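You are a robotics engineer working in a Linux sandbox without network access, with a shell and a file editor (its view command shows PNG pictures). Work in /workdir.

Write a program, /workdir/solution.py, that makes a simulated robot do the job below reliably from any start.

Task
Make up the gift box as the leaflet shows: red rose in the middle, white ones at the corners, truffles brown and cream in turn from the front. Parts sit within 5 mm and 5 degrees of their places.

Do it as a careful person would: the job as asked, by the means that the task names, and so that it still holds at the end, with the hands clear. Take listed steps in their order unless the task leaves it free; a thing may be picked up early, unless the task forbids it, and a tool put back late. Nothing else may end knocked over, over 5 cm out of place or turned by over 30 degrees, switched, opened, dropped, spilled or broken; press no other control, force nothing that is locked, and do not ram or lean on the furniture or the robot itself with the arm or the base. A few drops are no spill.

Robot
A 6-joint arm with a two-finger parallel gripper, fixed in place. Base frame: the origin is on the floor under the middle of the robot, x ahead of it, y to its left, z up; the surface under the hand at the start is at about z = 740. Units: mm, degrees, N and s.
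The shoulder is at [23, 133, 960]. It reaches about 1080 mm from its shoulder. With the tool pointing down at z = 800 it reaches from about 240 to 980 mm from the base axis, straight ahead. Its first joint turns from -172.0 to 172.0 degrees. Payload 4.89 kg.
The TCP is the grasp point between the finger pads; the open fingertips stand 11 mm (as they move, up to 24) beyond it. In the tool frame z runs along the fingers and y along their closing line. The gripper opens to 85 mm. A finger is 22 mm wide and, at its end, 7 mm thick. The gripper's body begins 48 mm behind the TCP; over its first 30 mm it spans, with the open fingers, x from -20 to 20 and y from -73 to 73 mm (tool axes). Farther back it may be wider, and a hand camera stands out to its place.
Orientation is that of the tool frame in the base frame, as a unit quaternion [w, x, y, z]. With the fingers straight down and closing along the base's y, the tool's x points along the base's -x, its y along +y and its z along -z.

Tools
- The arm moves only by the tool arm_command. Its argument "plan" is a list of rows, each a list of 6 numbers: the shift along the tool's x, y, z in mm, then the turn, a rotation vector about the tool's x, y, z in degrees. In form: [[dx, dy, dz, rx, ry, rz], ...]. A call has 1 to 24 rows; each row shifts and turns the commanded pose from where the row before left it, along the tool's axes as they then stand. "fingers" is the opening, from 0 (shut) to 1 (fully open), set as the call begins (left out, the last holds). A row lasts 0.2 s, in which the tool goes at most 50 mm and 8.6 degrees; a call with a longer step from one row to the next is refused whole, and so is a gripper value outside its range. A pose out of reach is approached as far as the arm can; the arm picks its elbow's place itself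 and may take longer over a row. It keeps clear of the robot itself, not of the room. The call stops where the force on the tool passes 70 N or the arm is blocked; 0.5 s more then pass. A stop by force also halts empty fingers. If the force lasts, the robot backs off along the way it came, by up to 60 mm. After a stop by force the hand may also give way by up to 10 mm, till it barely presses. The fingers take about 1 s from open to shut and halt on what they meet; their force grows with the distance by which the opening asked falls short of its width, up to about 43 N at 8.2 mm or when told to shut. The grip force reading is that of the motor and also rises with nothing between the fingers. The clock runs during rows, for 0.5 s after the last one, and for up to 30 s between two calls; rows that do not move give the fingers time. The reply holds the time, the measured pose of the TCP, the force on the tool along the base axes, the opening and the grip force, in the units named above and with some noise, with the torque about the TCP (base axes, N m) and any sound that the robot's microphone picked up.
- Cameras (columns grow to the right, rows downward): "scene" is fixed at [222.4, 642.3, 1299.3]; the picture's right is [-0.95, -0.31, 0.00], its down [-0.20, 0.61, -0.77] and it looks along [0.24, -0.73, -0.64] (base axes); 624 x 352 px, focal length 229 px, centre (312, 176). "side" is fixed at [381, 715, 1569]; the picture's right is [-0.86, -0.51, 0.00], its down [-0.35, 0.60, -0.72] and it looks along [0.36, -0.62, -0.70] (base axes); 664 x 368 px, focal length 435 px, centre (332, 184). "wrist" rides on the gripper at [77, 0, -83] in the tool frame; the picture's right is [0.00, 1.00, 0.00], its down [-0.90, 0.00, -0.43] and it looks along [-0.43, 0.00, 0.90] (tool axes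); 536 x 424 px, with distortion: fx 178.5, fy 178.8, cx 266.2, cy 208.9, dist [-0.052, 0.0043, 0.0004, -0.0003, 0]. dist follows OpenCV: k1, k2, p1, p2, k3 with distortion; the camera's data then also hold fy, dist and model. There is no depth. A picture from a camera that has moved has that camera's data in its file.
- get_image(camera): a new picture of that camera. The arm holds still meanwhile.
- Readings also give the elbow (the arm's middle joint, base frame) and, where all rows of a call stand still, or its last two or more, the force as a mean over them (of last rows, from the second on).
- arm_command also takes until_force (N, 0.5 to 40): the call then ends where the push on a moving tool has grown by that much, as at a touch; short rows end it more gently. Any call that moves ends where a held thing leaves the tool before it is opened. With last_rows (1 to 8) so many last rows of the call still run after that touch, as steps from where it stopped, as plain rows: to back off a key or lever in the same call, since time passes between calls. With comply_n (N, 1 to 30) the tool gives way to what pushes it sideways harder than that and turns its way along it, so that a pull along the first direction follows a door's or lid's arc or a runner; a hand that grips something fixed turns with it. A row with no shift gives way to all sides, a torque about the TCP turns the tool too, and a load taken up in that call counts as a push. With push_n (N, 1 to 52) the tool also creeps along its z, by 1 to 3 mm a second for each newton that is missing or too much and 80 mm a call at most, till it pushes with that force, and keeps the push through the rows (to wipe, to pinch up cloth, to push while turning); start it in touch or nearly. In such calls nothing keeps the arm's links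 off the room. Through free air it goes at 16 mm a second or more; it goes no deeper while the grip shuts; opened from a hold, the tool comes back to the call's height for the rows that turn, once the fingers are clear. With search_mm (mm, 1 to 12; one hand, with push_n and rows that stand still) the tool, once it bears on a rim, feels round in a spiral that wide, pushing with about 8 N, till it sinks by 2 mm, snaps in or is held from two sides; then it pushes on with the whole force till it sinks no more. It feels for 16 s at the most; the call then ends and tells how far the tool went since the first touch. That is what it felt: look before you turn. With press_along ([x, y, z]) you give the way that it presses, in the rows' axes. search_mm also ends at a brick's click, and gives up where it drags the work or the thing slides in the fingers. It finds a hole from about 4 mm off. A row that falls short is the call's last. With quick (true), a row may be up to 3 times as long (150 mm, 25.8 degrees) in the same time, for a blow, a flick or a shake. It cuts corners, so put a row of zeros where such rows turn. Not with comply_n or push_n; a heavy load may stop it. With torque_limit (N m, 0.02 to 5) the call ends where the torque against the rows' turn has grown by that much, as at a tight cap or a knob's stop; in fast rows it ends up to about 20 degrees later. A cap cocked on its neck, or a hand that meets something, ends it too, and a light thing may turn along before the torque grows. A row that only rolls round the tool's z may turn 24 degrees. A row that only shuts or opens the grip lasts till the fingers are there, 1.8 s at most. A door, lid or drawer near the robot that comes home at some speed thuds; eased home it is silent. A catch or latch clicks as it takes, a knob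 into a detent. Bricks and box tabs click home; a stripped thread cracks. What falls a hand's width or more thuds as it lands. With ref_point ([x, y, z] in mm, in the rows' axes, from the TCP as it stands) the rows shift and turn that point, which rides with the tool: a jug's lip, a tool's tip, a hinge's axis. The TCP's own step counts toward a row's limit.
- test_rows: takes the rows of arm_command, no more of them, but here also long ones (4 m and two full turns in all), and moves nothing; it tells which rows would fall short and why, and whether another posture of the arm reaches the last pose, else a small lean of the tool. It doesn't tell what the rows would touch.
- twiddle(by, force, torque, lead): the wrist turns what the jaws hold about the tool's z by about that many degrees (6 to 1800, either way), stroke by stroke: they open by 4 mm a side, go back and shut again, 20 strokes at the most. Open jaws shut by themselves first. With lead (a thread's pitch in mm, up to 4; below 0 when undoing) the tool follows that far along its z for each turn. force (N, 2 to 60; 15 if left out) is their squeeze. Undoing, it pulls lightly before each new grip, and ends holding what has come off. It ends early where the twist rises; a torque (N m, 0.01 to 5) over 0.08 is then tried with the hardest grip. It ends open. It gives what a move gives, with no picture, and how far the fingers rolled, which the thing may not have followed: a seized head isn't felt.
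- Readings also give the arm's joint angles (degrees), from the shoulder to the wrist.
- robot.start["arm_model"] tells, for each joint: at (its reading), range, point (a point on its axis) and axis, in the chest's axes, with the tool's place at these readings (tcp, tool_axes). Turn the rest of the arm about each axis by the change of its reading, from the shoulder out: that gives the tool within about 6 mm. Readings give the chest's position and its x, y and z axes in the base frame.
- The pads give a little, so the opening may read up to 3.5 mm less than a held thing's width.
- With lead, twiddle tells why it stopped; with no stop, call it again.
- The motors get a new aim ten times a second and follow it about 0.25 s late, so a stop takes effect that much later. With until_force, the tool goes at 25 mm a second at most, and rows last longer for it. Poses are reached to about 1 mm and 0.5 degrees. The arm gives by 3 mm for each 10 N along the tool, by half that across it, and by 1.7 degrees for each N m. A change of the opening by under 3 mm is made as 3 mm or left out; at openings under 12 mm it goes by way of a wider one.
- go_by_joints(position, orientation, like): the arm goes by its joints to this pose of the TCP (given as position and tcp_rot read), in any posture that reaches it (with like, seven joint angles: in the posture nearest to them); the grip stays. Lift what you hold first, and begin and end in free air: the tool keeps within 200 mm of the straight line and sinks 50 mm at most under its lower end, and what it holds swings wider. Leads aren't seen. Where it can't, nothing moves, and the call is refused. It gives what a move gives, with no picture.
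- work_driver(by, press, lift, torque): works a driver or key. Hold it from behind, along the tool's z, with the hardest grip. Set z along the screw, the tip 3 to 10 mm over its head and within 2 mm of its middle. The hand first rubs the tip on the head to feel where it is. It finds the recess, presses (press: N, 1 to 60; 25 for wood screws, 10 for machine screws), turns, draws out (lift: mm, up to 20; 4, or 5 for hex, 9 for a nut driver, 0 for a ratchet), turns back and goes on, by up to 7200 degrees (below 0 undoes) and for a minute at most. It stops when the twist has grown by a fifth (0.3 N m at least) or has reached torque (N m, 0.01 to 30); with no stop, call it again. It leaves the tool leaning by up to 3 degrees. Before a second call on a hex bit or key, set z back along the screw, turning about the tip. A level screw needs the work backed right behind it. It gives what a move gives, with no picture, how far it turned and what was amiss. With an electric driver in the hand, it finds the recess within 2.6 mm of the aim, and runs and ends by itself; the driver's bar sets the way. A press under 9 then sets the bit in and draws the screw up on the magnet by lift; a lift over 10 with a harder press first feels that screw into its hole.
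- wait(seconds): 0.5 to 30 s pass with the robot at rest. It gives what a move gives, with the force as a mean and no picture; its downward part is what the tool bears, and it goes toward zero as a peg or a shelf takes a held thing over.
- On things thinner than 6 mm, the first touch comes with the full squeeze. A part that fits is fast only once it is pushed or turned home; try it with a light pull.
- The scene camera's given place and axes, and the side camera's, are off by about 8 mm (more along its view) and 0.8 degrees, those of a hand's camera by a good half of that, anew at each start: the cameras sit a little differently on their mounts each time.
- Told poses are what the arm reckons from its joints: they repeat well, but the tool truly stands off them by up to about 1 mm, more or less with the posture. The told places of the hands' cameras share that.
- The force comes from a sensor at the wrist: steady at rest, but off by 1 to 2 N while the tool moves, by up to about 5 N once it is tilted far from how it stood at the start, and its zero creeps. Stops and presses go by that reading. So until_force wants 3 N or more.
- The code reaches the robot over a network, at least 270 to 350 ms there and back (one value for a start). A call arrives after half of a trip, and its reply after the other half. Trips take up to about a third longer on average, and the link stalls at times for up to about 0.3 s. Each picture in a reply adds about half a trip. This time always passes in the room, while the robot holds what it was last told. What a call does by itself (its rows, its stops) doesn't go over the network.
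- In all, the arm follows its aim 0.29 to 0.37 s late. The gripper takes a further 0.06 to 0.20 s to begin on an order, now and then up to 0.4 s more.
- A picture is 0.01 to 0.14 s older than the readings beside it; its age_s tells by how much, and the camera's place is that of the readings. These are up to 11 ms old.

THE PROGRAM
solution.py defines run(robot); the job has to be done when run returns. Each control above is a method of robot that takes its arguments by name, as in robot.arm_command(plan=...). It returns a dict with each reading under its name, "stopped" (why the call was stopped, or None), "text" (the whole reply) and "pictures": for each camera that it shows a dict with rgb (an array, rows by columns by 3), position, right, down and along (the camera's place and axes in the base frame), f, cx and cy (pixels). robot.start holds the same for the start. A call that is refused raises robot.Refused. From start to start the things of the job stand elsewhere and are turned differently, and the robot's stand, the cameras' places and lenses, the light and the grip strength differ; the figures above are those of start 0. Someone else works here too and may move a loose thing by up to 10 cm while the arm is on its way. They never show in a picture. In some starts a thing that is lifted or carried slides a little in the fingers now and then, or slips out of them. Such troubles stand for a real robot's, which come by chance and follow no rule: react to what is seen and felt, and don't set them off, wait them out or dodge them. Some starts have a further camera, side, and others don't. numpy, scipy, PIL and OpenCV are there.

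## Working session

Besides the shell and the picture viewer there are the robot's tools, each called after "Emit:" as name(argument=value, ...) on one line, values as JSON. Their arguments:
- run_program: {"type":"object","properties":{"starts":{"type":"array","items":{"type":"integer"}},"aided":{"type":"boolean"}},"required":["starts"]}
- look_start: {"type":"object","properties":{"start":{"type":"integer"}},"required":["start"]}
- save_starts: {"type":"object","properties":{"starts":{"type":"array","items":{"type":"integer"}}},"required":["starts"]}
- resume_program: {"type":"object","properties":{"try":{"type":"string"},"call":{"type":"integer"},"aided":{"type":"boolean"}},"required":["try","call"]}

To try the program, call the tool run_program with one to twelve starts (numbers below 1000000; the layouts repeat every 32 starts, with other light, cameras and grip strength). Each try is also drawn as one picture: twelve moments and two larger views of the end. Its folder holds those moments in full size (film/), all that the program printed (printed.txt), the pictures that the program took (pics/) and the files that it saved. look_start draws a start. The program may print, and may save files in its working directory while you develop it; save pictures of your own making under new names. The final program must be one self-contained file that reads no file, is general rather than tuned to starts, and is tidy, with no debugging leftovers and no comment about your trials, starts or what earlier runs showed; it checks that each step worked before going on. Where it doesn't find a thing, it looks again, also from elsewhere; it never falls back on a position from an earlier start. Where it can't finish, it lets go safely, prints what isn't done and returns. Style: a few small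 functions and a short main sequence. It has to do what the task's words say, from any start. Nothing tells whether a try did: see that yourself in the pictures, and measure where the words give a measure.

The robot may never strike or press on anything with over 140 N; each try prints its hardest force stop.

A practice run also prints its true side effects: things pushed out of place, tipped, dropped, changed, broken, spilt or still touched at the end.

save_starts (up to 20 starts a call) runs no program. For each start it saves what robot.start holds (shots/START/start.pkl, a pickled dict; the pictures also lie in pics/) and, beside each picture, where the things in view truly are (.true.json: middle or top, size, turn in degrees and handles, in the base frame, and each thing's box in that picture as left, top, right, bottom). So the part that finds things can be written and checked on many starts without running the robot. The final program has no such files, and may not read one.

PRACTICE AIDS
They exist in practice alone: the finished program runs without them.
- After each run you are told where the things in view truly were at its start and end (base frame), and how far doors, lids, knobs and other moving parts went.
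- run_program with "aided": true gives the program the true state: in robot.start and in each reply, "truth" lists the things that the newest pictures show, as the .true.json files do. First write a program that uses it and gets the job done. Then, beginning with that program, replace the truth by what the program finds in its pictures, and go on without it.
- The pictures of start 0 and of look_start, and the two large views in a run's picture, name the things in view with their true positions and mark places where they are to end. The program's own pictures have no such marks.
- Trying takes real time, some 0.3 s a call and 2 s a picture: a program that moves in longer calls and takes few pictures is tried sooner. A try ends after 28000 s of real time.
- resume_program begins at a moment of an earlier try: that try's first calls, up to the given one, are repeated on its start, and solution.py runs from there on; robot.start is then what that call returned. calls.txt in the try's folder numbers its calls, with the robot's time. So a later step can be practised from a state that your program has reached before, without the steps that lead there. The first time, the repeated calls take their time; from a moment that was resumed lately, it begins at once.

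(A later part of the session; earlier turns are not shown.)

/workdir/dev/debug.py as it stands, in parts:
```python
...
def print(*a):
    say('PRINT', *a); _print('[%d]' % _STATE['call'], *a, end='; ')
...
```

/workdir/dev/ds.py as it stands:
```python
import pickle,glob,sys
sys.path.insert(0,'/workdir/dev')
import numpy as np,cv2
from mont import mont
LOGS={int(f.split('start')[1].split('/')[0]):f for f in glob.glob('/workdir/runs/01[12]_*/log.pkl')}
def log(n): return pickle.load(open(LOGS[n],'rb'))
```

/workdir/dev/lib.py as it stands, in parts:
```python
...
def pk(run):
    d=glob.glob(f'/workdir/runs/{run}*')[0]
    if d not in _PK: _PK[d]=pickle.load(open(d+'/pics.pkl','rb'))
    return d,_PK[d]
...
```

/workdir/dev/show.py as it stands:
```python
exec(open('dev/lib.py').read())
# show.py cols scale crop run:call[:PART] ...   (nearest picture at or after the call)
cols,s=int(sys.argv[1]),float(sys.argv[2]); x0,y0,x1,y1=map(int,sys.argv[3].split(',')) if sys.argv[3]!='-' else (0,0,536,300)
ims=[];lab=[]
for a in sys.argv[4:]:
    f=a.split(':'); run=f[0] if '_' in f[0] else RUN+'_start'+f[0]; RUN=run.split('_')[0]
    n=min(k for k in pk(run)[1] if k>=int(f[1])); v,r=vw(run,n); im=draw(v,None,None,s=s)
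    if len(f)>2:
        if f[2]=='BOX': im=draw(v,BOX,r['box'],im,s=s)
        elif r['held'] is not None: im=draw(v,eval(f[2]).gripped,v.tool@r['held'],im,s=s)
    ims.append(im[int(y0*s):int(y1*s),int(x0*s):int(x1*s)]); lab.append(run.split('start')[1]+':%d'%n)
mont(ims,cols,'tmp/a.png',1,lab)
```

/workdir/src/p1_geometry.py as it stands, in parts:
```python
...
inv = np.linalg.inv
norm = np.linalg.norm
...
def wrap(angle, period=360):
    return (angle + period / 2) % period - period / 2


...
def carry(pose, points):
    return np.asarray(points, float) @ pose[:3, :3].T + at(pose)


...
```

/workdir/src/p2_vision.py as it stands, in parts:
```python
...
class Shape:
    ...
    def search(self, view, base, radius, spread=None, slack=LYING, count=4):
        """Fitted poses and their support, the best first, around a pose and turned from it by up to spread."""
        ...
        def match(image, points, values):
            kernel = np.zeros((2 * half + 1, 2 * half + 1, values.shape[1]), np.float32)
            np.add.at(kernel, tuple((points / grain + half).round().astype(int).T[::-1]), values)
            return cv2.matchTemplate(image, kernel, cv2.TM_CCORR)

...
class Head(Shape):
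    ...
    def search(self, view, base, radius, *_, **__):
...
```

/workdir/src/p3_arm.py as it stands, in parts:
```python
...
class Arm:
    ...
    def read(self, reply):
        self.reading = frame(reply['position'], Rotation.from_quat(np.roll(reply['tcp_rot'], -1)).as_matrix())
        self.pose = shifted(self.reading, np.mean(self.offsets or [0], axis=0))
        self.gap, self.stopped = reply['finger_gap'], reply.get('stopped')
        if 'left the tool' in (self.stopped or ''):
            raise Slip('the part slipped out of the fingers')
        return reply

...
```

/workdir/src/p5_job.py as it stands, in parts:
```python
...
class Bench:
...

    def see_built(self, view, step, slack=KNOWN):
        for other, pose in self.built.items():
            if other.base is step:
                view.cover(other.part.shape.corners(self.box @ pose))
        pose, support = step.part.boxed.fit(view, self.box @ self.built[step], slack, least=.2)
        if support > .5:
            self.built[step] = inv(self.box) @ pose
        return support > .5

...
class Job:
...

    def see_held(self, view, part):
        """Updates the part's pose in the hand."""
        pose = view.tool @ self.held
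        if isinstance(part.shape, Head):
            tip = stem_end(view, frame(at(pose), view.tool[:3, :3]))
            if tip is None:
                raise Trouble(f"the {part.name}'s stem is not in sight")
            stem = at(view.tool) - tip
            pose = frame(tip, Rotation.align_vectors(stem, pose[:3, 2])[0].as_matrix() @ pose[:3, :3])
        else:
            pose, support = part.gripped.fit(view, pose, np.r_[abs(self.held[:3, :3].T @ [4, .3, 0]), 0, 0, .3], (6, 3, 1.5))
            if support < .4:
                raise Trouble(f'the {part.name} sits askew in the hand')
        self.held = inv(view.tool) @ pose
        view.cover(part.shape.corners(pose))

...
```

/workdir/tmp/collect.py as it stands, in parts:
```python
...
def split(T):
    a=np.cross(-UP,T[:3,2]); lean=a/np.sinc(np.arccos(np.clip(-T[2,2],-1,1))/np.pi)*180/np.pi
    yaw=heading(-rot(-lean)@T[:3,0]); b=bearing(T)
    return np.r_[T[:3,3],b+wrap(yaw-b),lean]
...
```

```bash
cd /workdir; for s in 32 33 35 36 37 38; do echo == $s; sed 's/-0 /0 /g; s/(0 0 0 t0)/./g' runs/017_start$s/log.txt | cut -c1-170; done
```

```text
== 32
foam d9 t20 gap 48.0 f14: (0 -1 0 t1) (0 -1 0 t0) (0 -1 0 t0) (0 -1 1 t0) (0 -1 0 t0)
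foam d25 t47 gap 48.0 f15: . (0 0 0 t1) (0 0 1 t0) . .
foam d9 t73 gap 48.0 f14: (0 0 -1 t1) (0 0 -1 t0) . (1 -1 -1 t0) .
foam d25 t98 gap 48.0 f14: (0 -1 0 t1) (0 -1 0 t0) (0 0 1 t0) (0 -1 0 t0) (-1 -1 0 t1)
foam d9 t125 gap 48.0 f15: . . . (0 0 1 t0) .
foam d25 t152 gap 48.0 f14: (1 0 0 t1) (0 -1 -1 t0) (0 -1 0 t0) (1 0 0 t1) (0 0 0 t1)
foam d9 t178 gap 47.5 f15: (-1 -1 0 t0) . (0 0 -1 t0) (0 -1 -1 t0) (0 0 3 t0)
foam d25 t203 gap 48.0 f14: (0 0 -1 t1) . (0 -1 0 t0) . (-1 0 0 t0)
liner d9 t236 gap 2.9 f33: (-1 -1 0 t0) (0 -1 0 t0) (0 -1 1 t1) (-1 -1 1 t1) (-1 -2 2 t1)
liner d25 t261 gap 2.9 f33: (0 0 -1 t0) (1 0 0 t0) (0 0 0 t1) (1 0 0 t0) (1 0 0 t1)
liner d9 t286 gap 2.9 f33: (1 -1 0 t0) (0 -1 1 t0) (1 -1 0 t1) (1 -1 1 t1) (1 -1 1 t1)
liner d25 t311 gap 2.9 f32: (0 -1 0 t0) (0 -1 0 t0) (0 -1 0 t0) (1 -2 0 t0) (0 -1 0 t0)
liner d9 t338 gap 2.9 f33: (1 -1 0 t0) (1 -1 1 t0) (1 -2 2 t1) (2 -2 2 t1) (1 -2 2 t1)
liner d25 t363 gap 2.9 f33: (0 -1 0 t1) (0 -1 0 t1) . (-1 0 0 t0) .
liner d9 t390 gap 2.9 f33: (0 0 0 t1) (0 -1 0 t1) (1 -1 1 t1) (1 -1 1 t1) (0 -1 0 t1)
liner d25 t415 gap 2.9 f33: (0 -2 0 t0) (0 -1 0 t0) (0 -2 0 t0) (0 -1 0 t0) (0 -2 0 t0)
divider d9 t445 gap 5.9 f36: (0 -1 0 t1) (0 -2 0 t1) (0 -2 0 t1) (0 -1 0 t1) (0 -1 0 t1)
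divider d25 t470 gap 5.9 f36: (0 -3 0 t0) (0 -2 0 t0) (0 -2 0 t1) (0 -3 0 t0) (0 -2 0 t0)
divider d9 t494 gap 5.9 f37: SLIP at [602.  86. 856.] t496
divider lost {'name': 'plywood divider', 'centre': [626.0, 87.0, 757.0], 'size': [6.0, 175.0, 50.0], 'yaw': -171.0, 'tilt': 127, 'foot_top_z': [739.0, 775.0]}
== 33
foam d9 t21 gap 47.5 f15: (1 -1 1 t0) (0 -1 0 t0) (0 -1 0 t0) (0 -1 0 t0) .
foam d25 t47 gap 47.5 f16: (0 -2 0 t1) (0 -2 0 t0) (0 -1 -1 t1) (0 -1 0 t1) SLIP at [ 802. -268.  810.] t56
foam d9 t70 gap 47.5 f16: (1 -1 0 t0) (1 -1 -1 t0) (1 -2 0 t0) (0 -2 0 t0) (1 -2 0 t0)
foam d25 t96 gap 47.5 f15: (1 -1 0 t0) SLIP at [ 802. -272.  964.] t100
foam d9 t112 gap 47.5 f16: (0 -1 0 t0) (0 -1 0 t0) (0 -1 0 t0) (0 -2 1 t0) (-1 -1 0 t0)
foam d25 t139 gap 47.5 f15: (0 -1 0 t0) (-1 -1 2 t0) (0 -1 1 t0) (0 0 1 t0) (0 -1 1 t0)
foam d9 t165 gap 47.5 f15: (0 -1 0 t0) (0 -1 0 t0) (0 -1 0 t0) (0 -1 0 t0) (0 -1 0 t1)
foam d25 t190 gap 47.5 f15: (1 -1 0 t0) (1 -1 0 t0) (0 -1 -1 t0) (1 -1 0 t0) (0 -1 0 t0)
liner d9 t223 gap 2.9 f29: (0 -1 0 t0) (0 -2 0 t0) (1 -2 1 t1) (0 -1 1 t1) (0 -2 1 t1)
liner d25 t249 gap 2.9 f29: (1 -1 -1 t0) (0 -1 0 t0) (1 -1 0 t0) (0 -1 1 t0) (1 -1 0 t0)
liner d9 t276 gap 2.9 f29: (0 -1 0 t0) (0 -1 0 t1) (0 -2 0 t1) (0 -2 1 t1) (0 -1 1 t1)
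liner d25 t302 gap 2.9 f29: (0 -1 -1 t1) (0 -1 0 t0) . (0 -1 0 t0) .
liner d9 t328 gap 2.9 f28: (0 -2 1 t0) (-1 -3 1 t1) (0 -3 1 t1) (0 -2 1 t1) (-1 -3 1 t1)
liner d25 t355 gap 2.9 f29: (0 -1 0 t0) (0 -2 0 t0) (0 -1 0 t0) (0 -1 1 t0) (0 -1 0 t0)
liner d9 t381 gap 2.9 f29: (1 -3 0 t0) (0 -2 0 t1) (1 -2 2 t1) (0 -3 2 t1) (1 -3 2 t1)
liner d25 t407 gap 2.9 f29: (0 -2 1 t0) (0 -1 1 t0) (0 -2 1 t0) (0 -1 0 t0) (1 -2 0 t1)
divider d9 t437 gap 5.9 f32: (0 0 5 t0) (0 0 5 t0) (0 0 5 t0) (1 0 5 t0) (1 0 4 t0)
divider d25 t463 gap 5.9 f33: (0 2 0 t0) (0 2 0 t0) (-1 2 0 t0) (-1 1 0 t0) (-1 2 0 t0)
divider d9 t488 gap 5.9 f32: (-1 1 0 t0) (-1 1 0 t0) (0 1 0 t0) (0 1 0 t0) (0 1 0 t0)
divider d25 t514 gap 5.9 f32: (0 1 0 t0) (0 1 0 t0) (0 1 0 t0) (0 1 0 t0) (0 1 0 t0)
divider d9 t539 gap 5.9 f33: (0 0 0 t2) (-1 0 0 t2) (-1 0 0 t2) (0 0 -1 t2) (0 0 0 t2)
divider d25 t565 gap 5.9 f33: (0 1 0 t0) . (0 1 0 t0) (0 1 0 t1) (0 1 -1 t1)
divider d9 t590 gap 5.9 f33: (0 0 0 t2) (0 0 0 t2) (0 0 0 t1) (0 1 0 t2) (0 0 0 t1)
divider d25 t616 gap 5.9 f32: (0 1 0 t0) (0 1 0 t0) (0 1 0 t0) (0 1 0 t0) .
== 35
foam d9 t20 gap 47.7 f16: SLIP at [ 789. -213.  840.] t22
foam d25 t35 gap 48.0 f14: . (0 -1 0 t0) . (0 -1 1 t0) .
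foam d9 t60 gap 48.0 f14: . (0 -1 0 t0) (0 -1 0 t0) (0 -1 0 t0) (1 0 0 t0)
foam d25 t85 gap 47.7 f15: . . (0 0 0 t1) . (0 1 0 t0)
foam d9 t110 gap 47.7 f15: (0 1 0 t1) (1 0 0 t0) SLIP at [730. -42. 967.] t115
foam lost {'name': 'foam bar', 'centre': [736.0, -80.0, 803.0], 'size': [159.0, 54.0, 44.0], 'yaw': 0.0, 'tilt': 26, 'foot_top_z': [748.0, 857.0]}
liner d9 t136 gap 2.7 f31: . (-1 0 1 t1) (0 -1 0 t1) (0 0 1 t0) (0 -1 1 t1)
liner d25 t161 gap 2.7 f31: (-1 0 0 t0) (0 0 1 t0) (-1 0 1 t0) (-1 0 0 t0) (0 -1 1 t0)
liner d9 t187 gap 2.7 f31: . (0 -1 0 t0) (0 -1 1 t1) (0 -1 1 t1) (0 -1 1 t1)
liner d25 t212 gap 2.7 f30: (0 0 0 t1) (0 0 0 t1) (-1 0 0 t0) (-1 0 0 t0) .
liner d9 t239 gap 2.7 f32: (0 -1 1 t0) (-1 0 1 t0) (0 -1 1 t1) (0 -1 1 t1) (-1 -1 1 t1)
liner d25 t265 gap 2.7 f31: (-1 -2 0 t1) (0 -1 0 t0) (0 -1 0 t0) (0 -2 0 t0) (0 -1 0 t0)
liner d9 t290 gap 2.7 f31: SLIP at [ 577. -362.  838.] t292
liner d25 t305 gap 2.7 f32: SLIP at [ 576. -370.  820.] t306
divider d9 t328 gap 6.0 f34: (0 1 0 t1) (0 1 0 t1) (0 1 0 t2) (0 1 0 t1) (1 2 0 t1)
divider d25 t352 gap 6.0 f34: (-1 1 1 t0) (-1 1 0 t0) (-1 1 0 t0) (0 1 1 t0) (-1 1 0 t0)
divider d9 t377 gap 6.0 f35: (-1 2 0 t1) (0 3 6 t0) (0 2 7 t0) (0 2 6 t0) (0 2 7 t1)
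divider d25 t402 gap 6.0 f35: (0 1 0 t0) (0 1 0 t0) (-1 1 0 t1) (0 1 0 t0) (0 1 0 t0)
divider d9 t426 gap 6.0 f35: (0 1 0 t1) (-1 1 0 t1) (0 1 0 t1) (-1 2 4 t0) (0 2 5 t0)
divider d25 t450 gap 6.0 f34: (0 1 0 t1) (0 1 1 t1) (0 1 -1 t0) (0 1 0 t0) (0 1 0 t1)
divider d9 t475 gap 6.0 f35: (0 1 1 t2) (0 2 0 t2) (-1 2 1 t2) (-1 1 0 t1) (-1 1 0 t1)
divider d25 t500 gap 6.0 f34: (0 1 0 t0) (0 1 0 t0) (0 1 5 t0) (0 1 5 t0) (0 1 4 t0)
== 36
foam d9 t18 gap 47.9 f14: (0 -1 0 t0) SLIP at [ 875. -209.  965.] t21
foam d25 t34 gap 48.3 f13: (1 -1 1 t0) (0 -1 0 t0) (0 -1 -1 t0) (1 -1 0 t0) (1 -1 1 t0)
foam d9 t58 gap 48.3 f13: (0 0 0 t1) . . (-1 0 0 t0) SLIP at [ 865. -210.  827.] t67
foam d25 t80 gap 47.9 f14: (-1 -1 0 t0) (-1 -2 0 t0) (-1 -1 0 t1) (0 -1 1 t0) (-1 -1 0 t0)
foam d9 t107 gap 47.9 f13: (1 0 0 t0) (0 -1 0 t0) (1 0 0 t0) SLIP at [ 855. -184.  964.] t114
foam lost {'name': 'foam bar', 'centre': [844.0, -151.0, 796.0], 'size': [159.0, 54.0, 44.0], 'yaw': 94.0, 'tilt': 26, 'foot_top_z': [740.0, 851.0]}
liner d9 t133 gap 2.8 f26: (1 -1 0 t0) (0 -2 1 t1) (0 -1 1 t1) (0 -1 1 t1) (0 -1 1 t1)
liner d25 t158 gap 2.8 f26: (29 -2 0 t0) (28 -1 0 t0) (29 -2 0 t0) (29 -1 1 t0) (29 -2 1 t0)
liner d9 t184 gap 2.8 f26: (1 -2 1 t1) (0 -2 0 t1) (0 -2 1 t1) (0 -2 0 t1) (0 -2 1 t1)
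liner d25 t209 gap 2.8 f26: (-1 -3 2 t1) (-1 -3 5 t3) (-1 -3 4 t3) (-1 -3 5 t3) (-1 -3 5 t3)
liner d9 t233 gap 2.8 f26: (0 -2 2 t1) (0 -2 4 t3) (0 -2 3 t3) (0 -2 4 t3) (-1 -2 4 t3)
liner d25 t258 gap 2.8 f25: (2 -3 2 t1) (1 -3 4 t3) (1 -3 4 t3) (1 -4 5 t3) (1 -3 5 t3)
liner d9 t282 gap 2.8 f26: (0 -3 2 t2) (0 -3 4 t3) (0 -3 4 t3) (0 -3 5 t4) (0 -3 5 t4)
liner d25 t306 gap 0.0 f25: (-1 -2 17 t0) (1 -1 162 t0) (-13 -179 163 t0) (0 -2 162 t0) (-1 -1 3 t0)
divider d9 t339 gap 5.9 f30: SLIP at [663.  -9. 857.] t341
divider d25 t353 gap 5.9 f30: (-1 -1 0 t0) (0 -1 0 t0) (0 0 6 t1) (0 0 5 t1) (0 0 5 t1)
divider d9 t378 gap 5.9 f30: (0 0 0 t1) (0 0 0 t1) (0 0 -1 t1) (1 0 0 t0) (0 0 0 t1)
divider d25 t402 gap 5.9 f29: SLIP at [665.  -7. 840.] t404
divider d9 t416 gap 5.9 f29: (1 0 0 t2) (0 -1 0 t1) (0 0 0 t1) (1 0 0 t1) (0 -1 0 t1)
divider d25 t441 gap 5.9 f30: . . . (0 0 -1 t0) (0 -1 0 t0)
divider d9 t465 gap 5.9 f29: (0 0 0 t1) (0 -1 0 t1) . (0 0 0 t1) .
divider d25 t489 gap 5.9 f29: (1 -1 0 t0) (1 -1 0 t0) (1 0 0 t0) (1 0 7 t0) (1 -1 7 t0)
== 37
foam d9 t19 gap 48.1 f14: (-63 1 0 t1) (-63 1 0 t1) (-63 2 0 t0) (-63 2 0 t1) (-63 2 1 t1)
ERR Trouble('the arm fell short of its goal')
liner d9 t65 gap 45.5 f28: (-1 -1 18 t0) (-1 0 147 t0) (-1 -181 147 t0) (1 -1 146 t0) (-2 -1 4 t0)
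liner d25 t89 gap 45.5 f28: (-1 -1 2 t0) (-2 -2 149 t0) (-2 -180 147 t0) (0 1 147 t0) (-2 0 -4 t0)
liner d9 t112 gap 45.5 f29: (-2 1 25 t0) (-1 0 154 t0) (-1 -180 154 t0) (-1 1 153 t0) (0 -1 11 t0)
liner d25 t134 gap 45.5 f28: (-2 -1 10 t0) (-1 0 154 t0) (-1 -180 155 t0) (-1 0 154 t0) (1 -1 -2 t0)
liner d9 t157 gap 45.5 f29: (-1 0 28 t0) (-2 -1 156 t0) (-1 -179 157 t0) (0 -2 156 t0) (-2 2 13 t0)
liner d25 t181 gap 45.5 f28: (0 0 11 t0) (-2 -1 156 t0) (1 -179 155 t0) (-1 2 156 t0) (-1 0 -2 t0)
liner d9 t204 gap 45.5 f28: (-2 -1 30 t0) (-1 -3 157 t0) (-1 -180 157 t0) (-1 0 158 t0) (0 -1 14 t0)
liner d25 t226 gap 45.5 f29: (0 -1 13 t0) (0 -2 158 t0) (1 -180 158 t0) (1 -1 157 t0) (0 -1 0 t0)
divider d9 t254 gap 45.5 f28: (1 1 29 t0) (0 2 138 t0) (-170 58 138 t0) (2 1 137 t0) (-1 0 14 t0)
divider d25 t276 gap 45.5 f28: (0 2 13 t0) (-1 1 138 t0) (-171 59 137 t0) (1 0 138 t0) (-1 1 0 t1)
divider d9 t298 gap 45.5 f28: (-2 0 29 t0) (0 1 138 t0) (-172 58 138 t0) (-1 -1 139 t0) (0 -1 13 t0)
divider d25 t322 gap 45.5 f29: (0 0 13 t0) (1 0 138 t0) (-170 58 138 t0) (1 1 136 t0) (-1 -1 0 t0)
divider d9 t344 gap 45.5 f28: (1 1 29 t0) (-1 1 138 t0) (-171 59 138 t0) (1 2 139 t0) (1 1 14 t0)
divider d25 t366 gap 45.5 f28: (1 0 13 t0) (1 -1 138 t0) (-171 58 137 t0) (1 -1 138 t0) (1 0 0 t0)
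divider d9 t387 gap 45.5 f28: (0 2 29 t0) (-2 2 138 t0) (-170 59 138 t0) (0 1 138 t0) (-1 0 15 t0)
divider d25 t409 gap 45.5 f28: (0 2 13 t0) (1 0 138 t0) (-171 59 138 t0) (1 1 139 t0) (0 1 0 t1)
== 38
foam d9 t20 gap 47.2 f18: (1 -1 0 t1) (1 -1 0 t0) (1 -1 0 t0) (1 -1 1 t1) (0 -1 0 t0)
foam d25 t46 gap 47.5 f16: (1 -1 0 t0) (1 -1 0 t0) (1 0 0 t0) (1 0 0 t0) .
foam d9 t71 gap 47.2 f17: . . . (0 -1 0 t0) .
foam d25 t96 gap 47.2 f17: (0 -2 0 t1) (1 -2 0 t0) (1 -1 0 t0) (0 -2 0 t0) (0 -1 0 t0)
foam d9 t123 gap 47.2 f17: (0 -1 -1 t0) (0 -1 0 t0) (1 -1 0 t0) (1 -1 -1 t0) (1 -1 0 t0)
foam d25 t148 gap 47.5 f16: (1 -1 -1 t0) (0 -1 0 t0) (0 -1 0 t0) (1 -1 0 t0) (1 -1 0 t0)
foam d9 t174 gap 47.2 f17: SLIP at [ 811. -250.  841.] t175
foam d25 t188 gap 47.5 f16: (0 -1 0 t0) (0 -1 0 t0) (-1 -1 0 t0) (-1 -1 0 t0) (0 -2 0 t0)
liner d9 t220 gap 2.9 f36: (0 -2 1 t0) (0 -2 1 t1) (0 -1 1 t1) (0 -1 2 t1) (0 -2 1 t1)
liner d25 t247 gap 2.9 f35: (0 -2 1 t0) (-1 -1 0 t1) (-1 -1 0 t1) (0 -2 0 t0) (0 -2 0 t0)
liner d9 t274 gap 2.9 f36: (0 -2 1 t0) (0 -1 1 t0) (1 -2 1 t1) (0 -2 2 t1) (0 -3 2 t1)
liner d25 t299 gap 2.9 f35: (0 -1 1 t0) (0 -1 0 t0) (0 -2 0 t0) (0 -2 0 t0) (0 -2 0 t0)
liner d9 t324 gap 2.9 f36: SLIP at [ 592. -396.  837.] t325
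liner d25 t338 gap 2.9 f36: (0 -2 1 t0) (-1 -2 1 t0) (-1 -2 1 t0) (-1 -3 0 t0) (-1 -3 0 t0)
liner d9 t363 gap 2.9 f36: (0 -2 1 t0) (0 -2 1 t0) (-1 -1 1 t1) (0 -2 1 t1) (-1 -2 1 t1)
liner d25 t390 gap 2.9 f36: (0 -3 0 t1) (0 -2 0 t0) (0 -2 1 t1) (0 -2 0 t1) (0 -2 0 t1)
divider d9 t420 gap 6.0 f39: SLIP at [540. -98. 857.] t422
divider d25 t434 gap 6.0 f39: (0 2 0 t0) (0 2 0 t0) (0 2 0 t0) (0 2 0 t0) (0 2 0 t0)
divider d9 t458 gap 6.0 f39: (0 2 0 t3) (0 2 0 t3) (0 2 0 t3) (0 2 0 t3) (0 1 0 t3)
divider d25 t482 gap 6.0 f40: (0 3 0 t1) (0 2 0 t0) (0 3 0 t0) (-1 2 0 t0) (0 3 0 t0)
divider d9 t507 gap 6.0 f39: SLIP at [545. -99. 856.] t509
divider lost {'name': 'plywood divider', 'centre': [528.0, -97.0, 775.0], 'size': [6.0, 175.0, 50.0], 'yaw': -6.0, 'tilt': 51, 'foot_top_z': [757.0, 793.0]}
```

```bash
cd /workdir; cat > tmp/t22.py <<'E'
exec(open('dev/lib.py').read())
import re
for s in (32,33,35,37):
    L=open(f'runs/016_start{s}/log.txt').read().split('\n'); d,P=pk(f'016_start{s}'); out=[]
    for i,l in enumerate(L):
        m=re.match(r'\[(\d+) .*plan_grip (\w+) rose \w+\(([-\d.]+) ([-\d.]+) [\d.]+ y([-\d.]+)\)',l)
        if not m: continue
        n=int(m[1]); p=np.array([float(m[3]),float(m[4])]); t=min([t for t in P[n]['truth'] if 'rose' in t['name']],key=lambda t:norm(t['centre'][:2]-p))
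        if t['tilt']>10 or t['centre'][2]!=795: continue
        g=[]
        for k in L[i+2:i+14]:
            mm=re.search(r'grip ([\d.]+) -> ([\d.]+) f([\d.]+)',k)
            if mm and float(mm[1])<44: g.append('%.1f/%.0f'%(float(mm[2]),float(mm[3])))
            if 'left the tool' in k: g.append('LEFT '+k.split()[-1])
            if 'PUT' in k or 'PRINT' in k: break
        out.append('%d %s dyaw %d d%s t%d: %s'%(n,m[2][0],wrap(float(m[5])-t['yaw'],180),(p-t['centre'][:2]).round().astype(int),t['tilt'],' '.join(g[-3:])))
    print(s,t['size']); print('\n'.join(' | '.join(out[i:i+2]) for i in range(0,len(out),2)))
E
python3 tmp/t22.py; python3 dev/show.py 4 1.8 146,90,386,290 016_start32:581 32:590 33:335 33:405 33:451 33:608 37:477 37:786
```

```text
32 [52.0, 37.0, 98.0]
413 r dyaw -13 d[3 2] t3: 40.0/0 37.2/0 35.6/3 | 436 w dyaw -17 d[2 4] t3: 40.0/0 37.6/1 36.3/4
464 w dyaw -13 d[ 3 -1] t2: 40.5/0 37.6/0 36.1/4 | 490 w dyaw -12 d[-1 -2] t3: 40.0/0 37.2/0 35.6/3
522 w dyaw -15 d[4 1] t2: 40.0/0 37.2/0 36.1/4 | 552 p dyaw -2 d[ 0 -1] t2: 40.5/0 37.2/0 35.2/1
577 p dyaw -3 d[-1  2] t3: 37.6/0 LEFT 34.1 34.1/1 | 602 p dyaw -3 d[0 2] t2: 36.7/0 34.8/1 33.2/7
657 p dyaw -3 d[3 2] t2: 37.2/0 LEFT 35.2 35.2/4
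33 [52.0, 37.0, 98.0]
322 r dyaw -3 d[0 0] t3: 40.0/0 36.7/0 35.6/3 | 348 w dyaw -17 d[0 4] t3: 39.6/0 37.3/2 36.0/6
372 w dyaw -13 d[0 0] t2: 37.3/0 35.6/0 LEFT 34.4 | 390 w dyaw -12 d[-1 -2] t3: 40.3/0 37.3/0 35.6/4
418 w dyaw -13 d[-4  0] t3: 37.6/0 LEFT 34.7 34.7/2 | 439 w dyaw -15 d[0 1] t2: 40.3/0 37.3/0 35.6/5
553 p dyaw -4 d[-2 -1] t2: 36.7/0 34.4/1 33.1/7 | 576 p dyaw -3 d[-2  3] t2: 37.3/0 LEFT 36.4 36.4/1
593 p dyaw -3 d[-2  2] t3: 36.7/0 34.0/0 32.4/2 | 639 p dyaw -2 d[-2  2] t3: 37.6/0 LEFT 34.4 34.4/1
662 p dyaw -3 d[0 3] t2: 37.3/0 34.0/4 33.7/7
35 [52.0, 37.0, 98.0]
420 r dyaw -5 d[ 2 -1] t3: 39.9/0 36.9/0 35.7/3 | 443 w dyaw -14 d[3 0] t2: 39.9/0 37.2/0 35.7/4
468 w dyaw -14 d[-1  0] t3: 39.9/0 37.2/0 35.7/4 | 520 w dyaw -18 d[4 4] t3: 39.9/0 37.5/1 36.0/6
659 p dyaw -4 d[0 0] t2: 37.5/0 34.8/0 33.3/6 | 685 p dyaw -5 d[0 2] t3: 37.5/0 34.8/1 33.3/7
714 p dyaw -3 d[0 1] t2: 37.2/0 34.8/1 33.3/6 | 744 p dyaw -2 d[0 2] t2: 37.5/0 LEFT 33.9 33.9/0
761 p dyaw -4 d[ 2 -1] t4: 36.9/0 33.9/0 32.4/3 | 784 p dyaw -4 d[3 0] t4: 36.9/0 33.6/0 32.4/4
827 p dyaw -4 d[2 0] t4: 36.9/0 33.6/0 32.4/4 | 882 p dyaw -1 d[3 3] t4: 37.2/0 35.1/2 33.6/8
931 p dyaw -3 d[2 3] t4: 37.2/0 34.8/1 33.3/7 | 975 p dyaw -4 d[2 2] t4: 37.2/0 34.8/1 33.3/6
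1002 p dyaw -3 d[2 3] t4: 37.2/0 34.8/1 33.3/7 | 1028 p dyaw -3 d[2 2] t4: 37.2/0 34.8/0 33.3/6
1054 p dyaw -4 d[2 2] t5: 37.2/0 34.8/0 33.3/6
37 [52.0, 37.0, 98.0]
338 r dyaw -4 d[ 2 -3] t3: 40.0/0 36.7/0 35.6/2 | 373 w dyaw -16 d[0 0] t3: 40.0/0 37.6/0 36.0/5
398 w dyaw -13 d[ 1 -4] t2: 40.0/0 37.3/0 35.6/5 | 423 w dyaw -15 d[ 2 -3] t2: 39.6/0 37.3/1 36.0/3
463 w dyaw -12 d[-3 -4] t3: 40.0/0 37.3/1 35.6/3 | 732 p dyaw -2 d[ 0 -4] t2: 36.7/0 34.7/1 33.7/7
758 p dyaw -2 d[-2 -1] t3: 37.6/0 37.3/0 LEFT 34.0 | 773 p dyaw -2 d[-1 -2] t2: 36.7/0 34.0/0 32.8/3
809 p dyaw -3 d[0 0] t2: 36.7/0 34.7/1 33.7/6 | 877 p dyaw -2 d[ 1 -3] t2: 37.3/0 34.7/2 33.7/6
```

View /workdir/tmp/a.png

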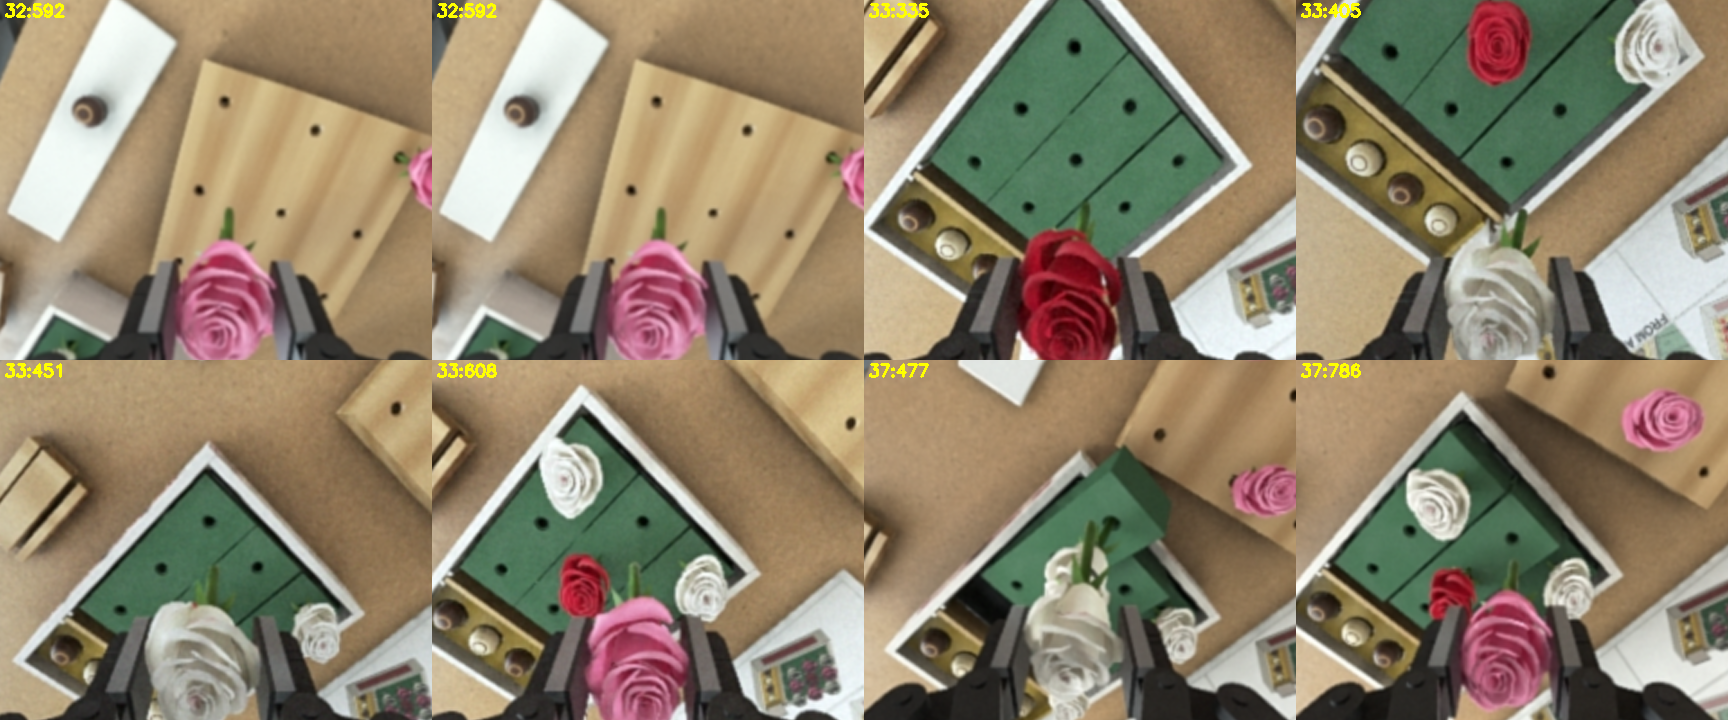

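```bash
cd /workdir; cat > tmp/t23.py <<'E'
exec(open('dev/lib.py').read())
import re
for s in (32,33,35,36,37):
    run=f'016_start{s}'; d,P=pk(run); L=open(d+'/log.txt').read().split('\n')
    for i,l in enumerate(L):
        if re.search('INSPECT (foam|liner)',l):
            n=int(l[1:].split()[0]); n=min(k for k in P if k>n); T=P[n]['truth']; box=[t for t in T if 'box' in t['name']][0]
            B=P[n]['box'].copy(); B[:2,3]=box['centre'][:2]
            tr=' '.join('%s%s'%(t['name'].split()[-1][0],carry(inv(B),t['centre']).round()[:2].astype(int))+('T%d'%t['tilt'] if t['tilt'] else '') for t in T if ('liner' in t['name'] or 'foam' in t['name']) and norm(carry(inv(B),t['centre'])[:2])<120)
            print(s,n,tr,'|',' '.join(re.sub(r'.*?(\w+) (\[.*\] )?-> (.).*?\(',r'\1\3(',k) for k in L[i:i+7] if 'see_built' in k),'| box',[k.split()[-5:-3] for k in L[i:i+2] if 'white' in k], [k[k.index('None')+5:][:17] for k in L[i-12:i] if 'see_held' in k])
E
python3 tmp/t23.py; python3 dev/show.py 4 1.4 96,40,436,300 016_start36:121:BAR 36:122 36:130 37:141:BAR 37:142 37:150 35:81 35:90
```

```text
32 86 l[-38   0] | linerT(-39.2 -1.8 8.0 y0.3) | box [['(0.1', '-0.3']] ['[ 0.8 81.9 52.8] ']
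32 107 l[-38   0] b[-39 -56] | barT(-39.0 -56.6 12.0 y-0.5) linerT(-39.2 -1.0 8.0 y0.0) | box [['(0.5', '-0.1']] ['[20.2  0.1 56.5] ']
32 138 l[-39   0] b[-39 -56] b[-39  55] | barT(-39.6 54.7 12.0 y-0.2) linerF(-39.2 -1.0 8.0 y0.0) | box [['(0.2', '-0.2']] ['[-19.7  -0.   58.', '[-17.6   0.1  58.']
32 182 l[-39   0] b[-39 -56] b[-39  55] b[-39   0] | barT(-39.8 -0.4 12.0 y0.6) linerF(-39.2 -1.0 8.0 y0.0) | box [['(0.2', '-0.1']] ['[-17.6  -0.3  57.']
33 66 l[-39  -1] | linerT(-38.7 -0.8 8.0 y0.3) | box [['(-0.0', '-0.1']] ['[-1.2 82.  52.7] ']
33 86 l[-39  -1] b[-39 -57] | barT(-39.0 -57.4 12.0 y0.1) linerT(-38.7 -1.3 8.0 y0.3) | box [['(0.6', '0.1']] ['[-0.4 -0.3 57.8] ']
33 109 l[-39  -1] b[-39 -57] b[-39  55] | barT(-39.5 54.6 12.0 y0.0) linerF(-38.7 -1.3 8.0 y0.3) | box [['(0.8', '0.5']] ['[-0.  -0.5 58.7] ']
33 168 l[-39  -1] b[-39 -57] b[-39  55] b[-39  -2] | barT(-39.5 -2.0 12.0 y-0.2) linerF(-38.7 -1.3 8.0 y0.3) | box [['(0.5', '0.1']] ['[-19.8   0.1  57.']
35 67 l[-38  -1] | linerT(-41.6 -0.8 8.0 y-0.2) | box [['(0.1', '0.1']] ['[ 0.2 82.1 51.9] ']
35 91 l[-41  -2] b[-43 -58]T12 | barT(-40.6 -60.0 12.0 y1.8) linerT(-41.6 -1.5 8.0 y-0.3) | box [['(-0.1', '-0.0']] ['[-1.2  0.4 57.2] ']
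35 142 l[-41  -2] b[-43 -58]T12 b[-42  55] | barT(-39.9 55.3 12.0 y-0.4) linerF(-41.6 -1.5 8.0 y-0.3) | box [['(-0.5', '-0.1']] ['[-20.4  -0.6  58.', '[-20.3  -0.4  58.']
35 199 l[-41  -2] b[-43 -59]T12 b[-42  55] b[-42   0] | barT(-41.2 -0.3 12.0 y-0.2) linerF(-41.6 -1.5 8.0 y-0.3) | box [['(-0.0', '0.3']] ['[-0.1  0.3 57.8] ']
36 87 l[-36   0] | linerT(-41.7 -0.8 8.0 y0.4) | box [['(-0.3', '0.4']] ['[ 0.8 82.3 52.2] ']
36 129 l[-40   0] b[-43 -57]T12 | barT(-40.2 -59.1 12.0 y1.4) linerT(-41.7 -0.7 8.0 y0.1) | box [['(0.8', '-0.1']] ['[-0.   0.5 57.7] ']
36 165 l[-40   0] b[-43 -57]T12 b[-40  56] | barT(-40.0 55.0 12.0 y-0.2) linerF(-41.7 -0.7 8.0 y0.1) | box [['(-0.5', '-0.3']] ['[-19.9   0.   57.']
37 69 l[-36   1] | linerT(-41.7 -2.4 8.0 y-0.1) | box [['(0.6', '-0.1']] ['[-0.1 82.3 51.8] ']
37 94 l[-38   1] b[-43 -56]T12 | barT(-40.7 -59.6 12.0 y1.3) linerT(-41.6 -0.6 8.0 y-0.1) | box [['(0.3', '-0.6']] ['[-0.   0.  57.9] ']
37 115 l[-38   0] b[-42 -57]T12 b[-40  55] | barT(-38.6 54.8 12.0 y-0.0) linerF(-41.6 -0.6 8.0 y-0.1) | box [['(-1.1', '1.2']] ['[-21.    0.5  58.']
37 149 l[-38   0] b[-43 -56]T12 b[-39  55] b[-40   0]T12 | barT(-38.0 -2.5 12.0 y1.9) linerF(-41.6 -0.6 8.0 y-0.1) | box [['(-0.2', '-0.3']] ['[ 0.4 -0.2 58. ] ']
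```

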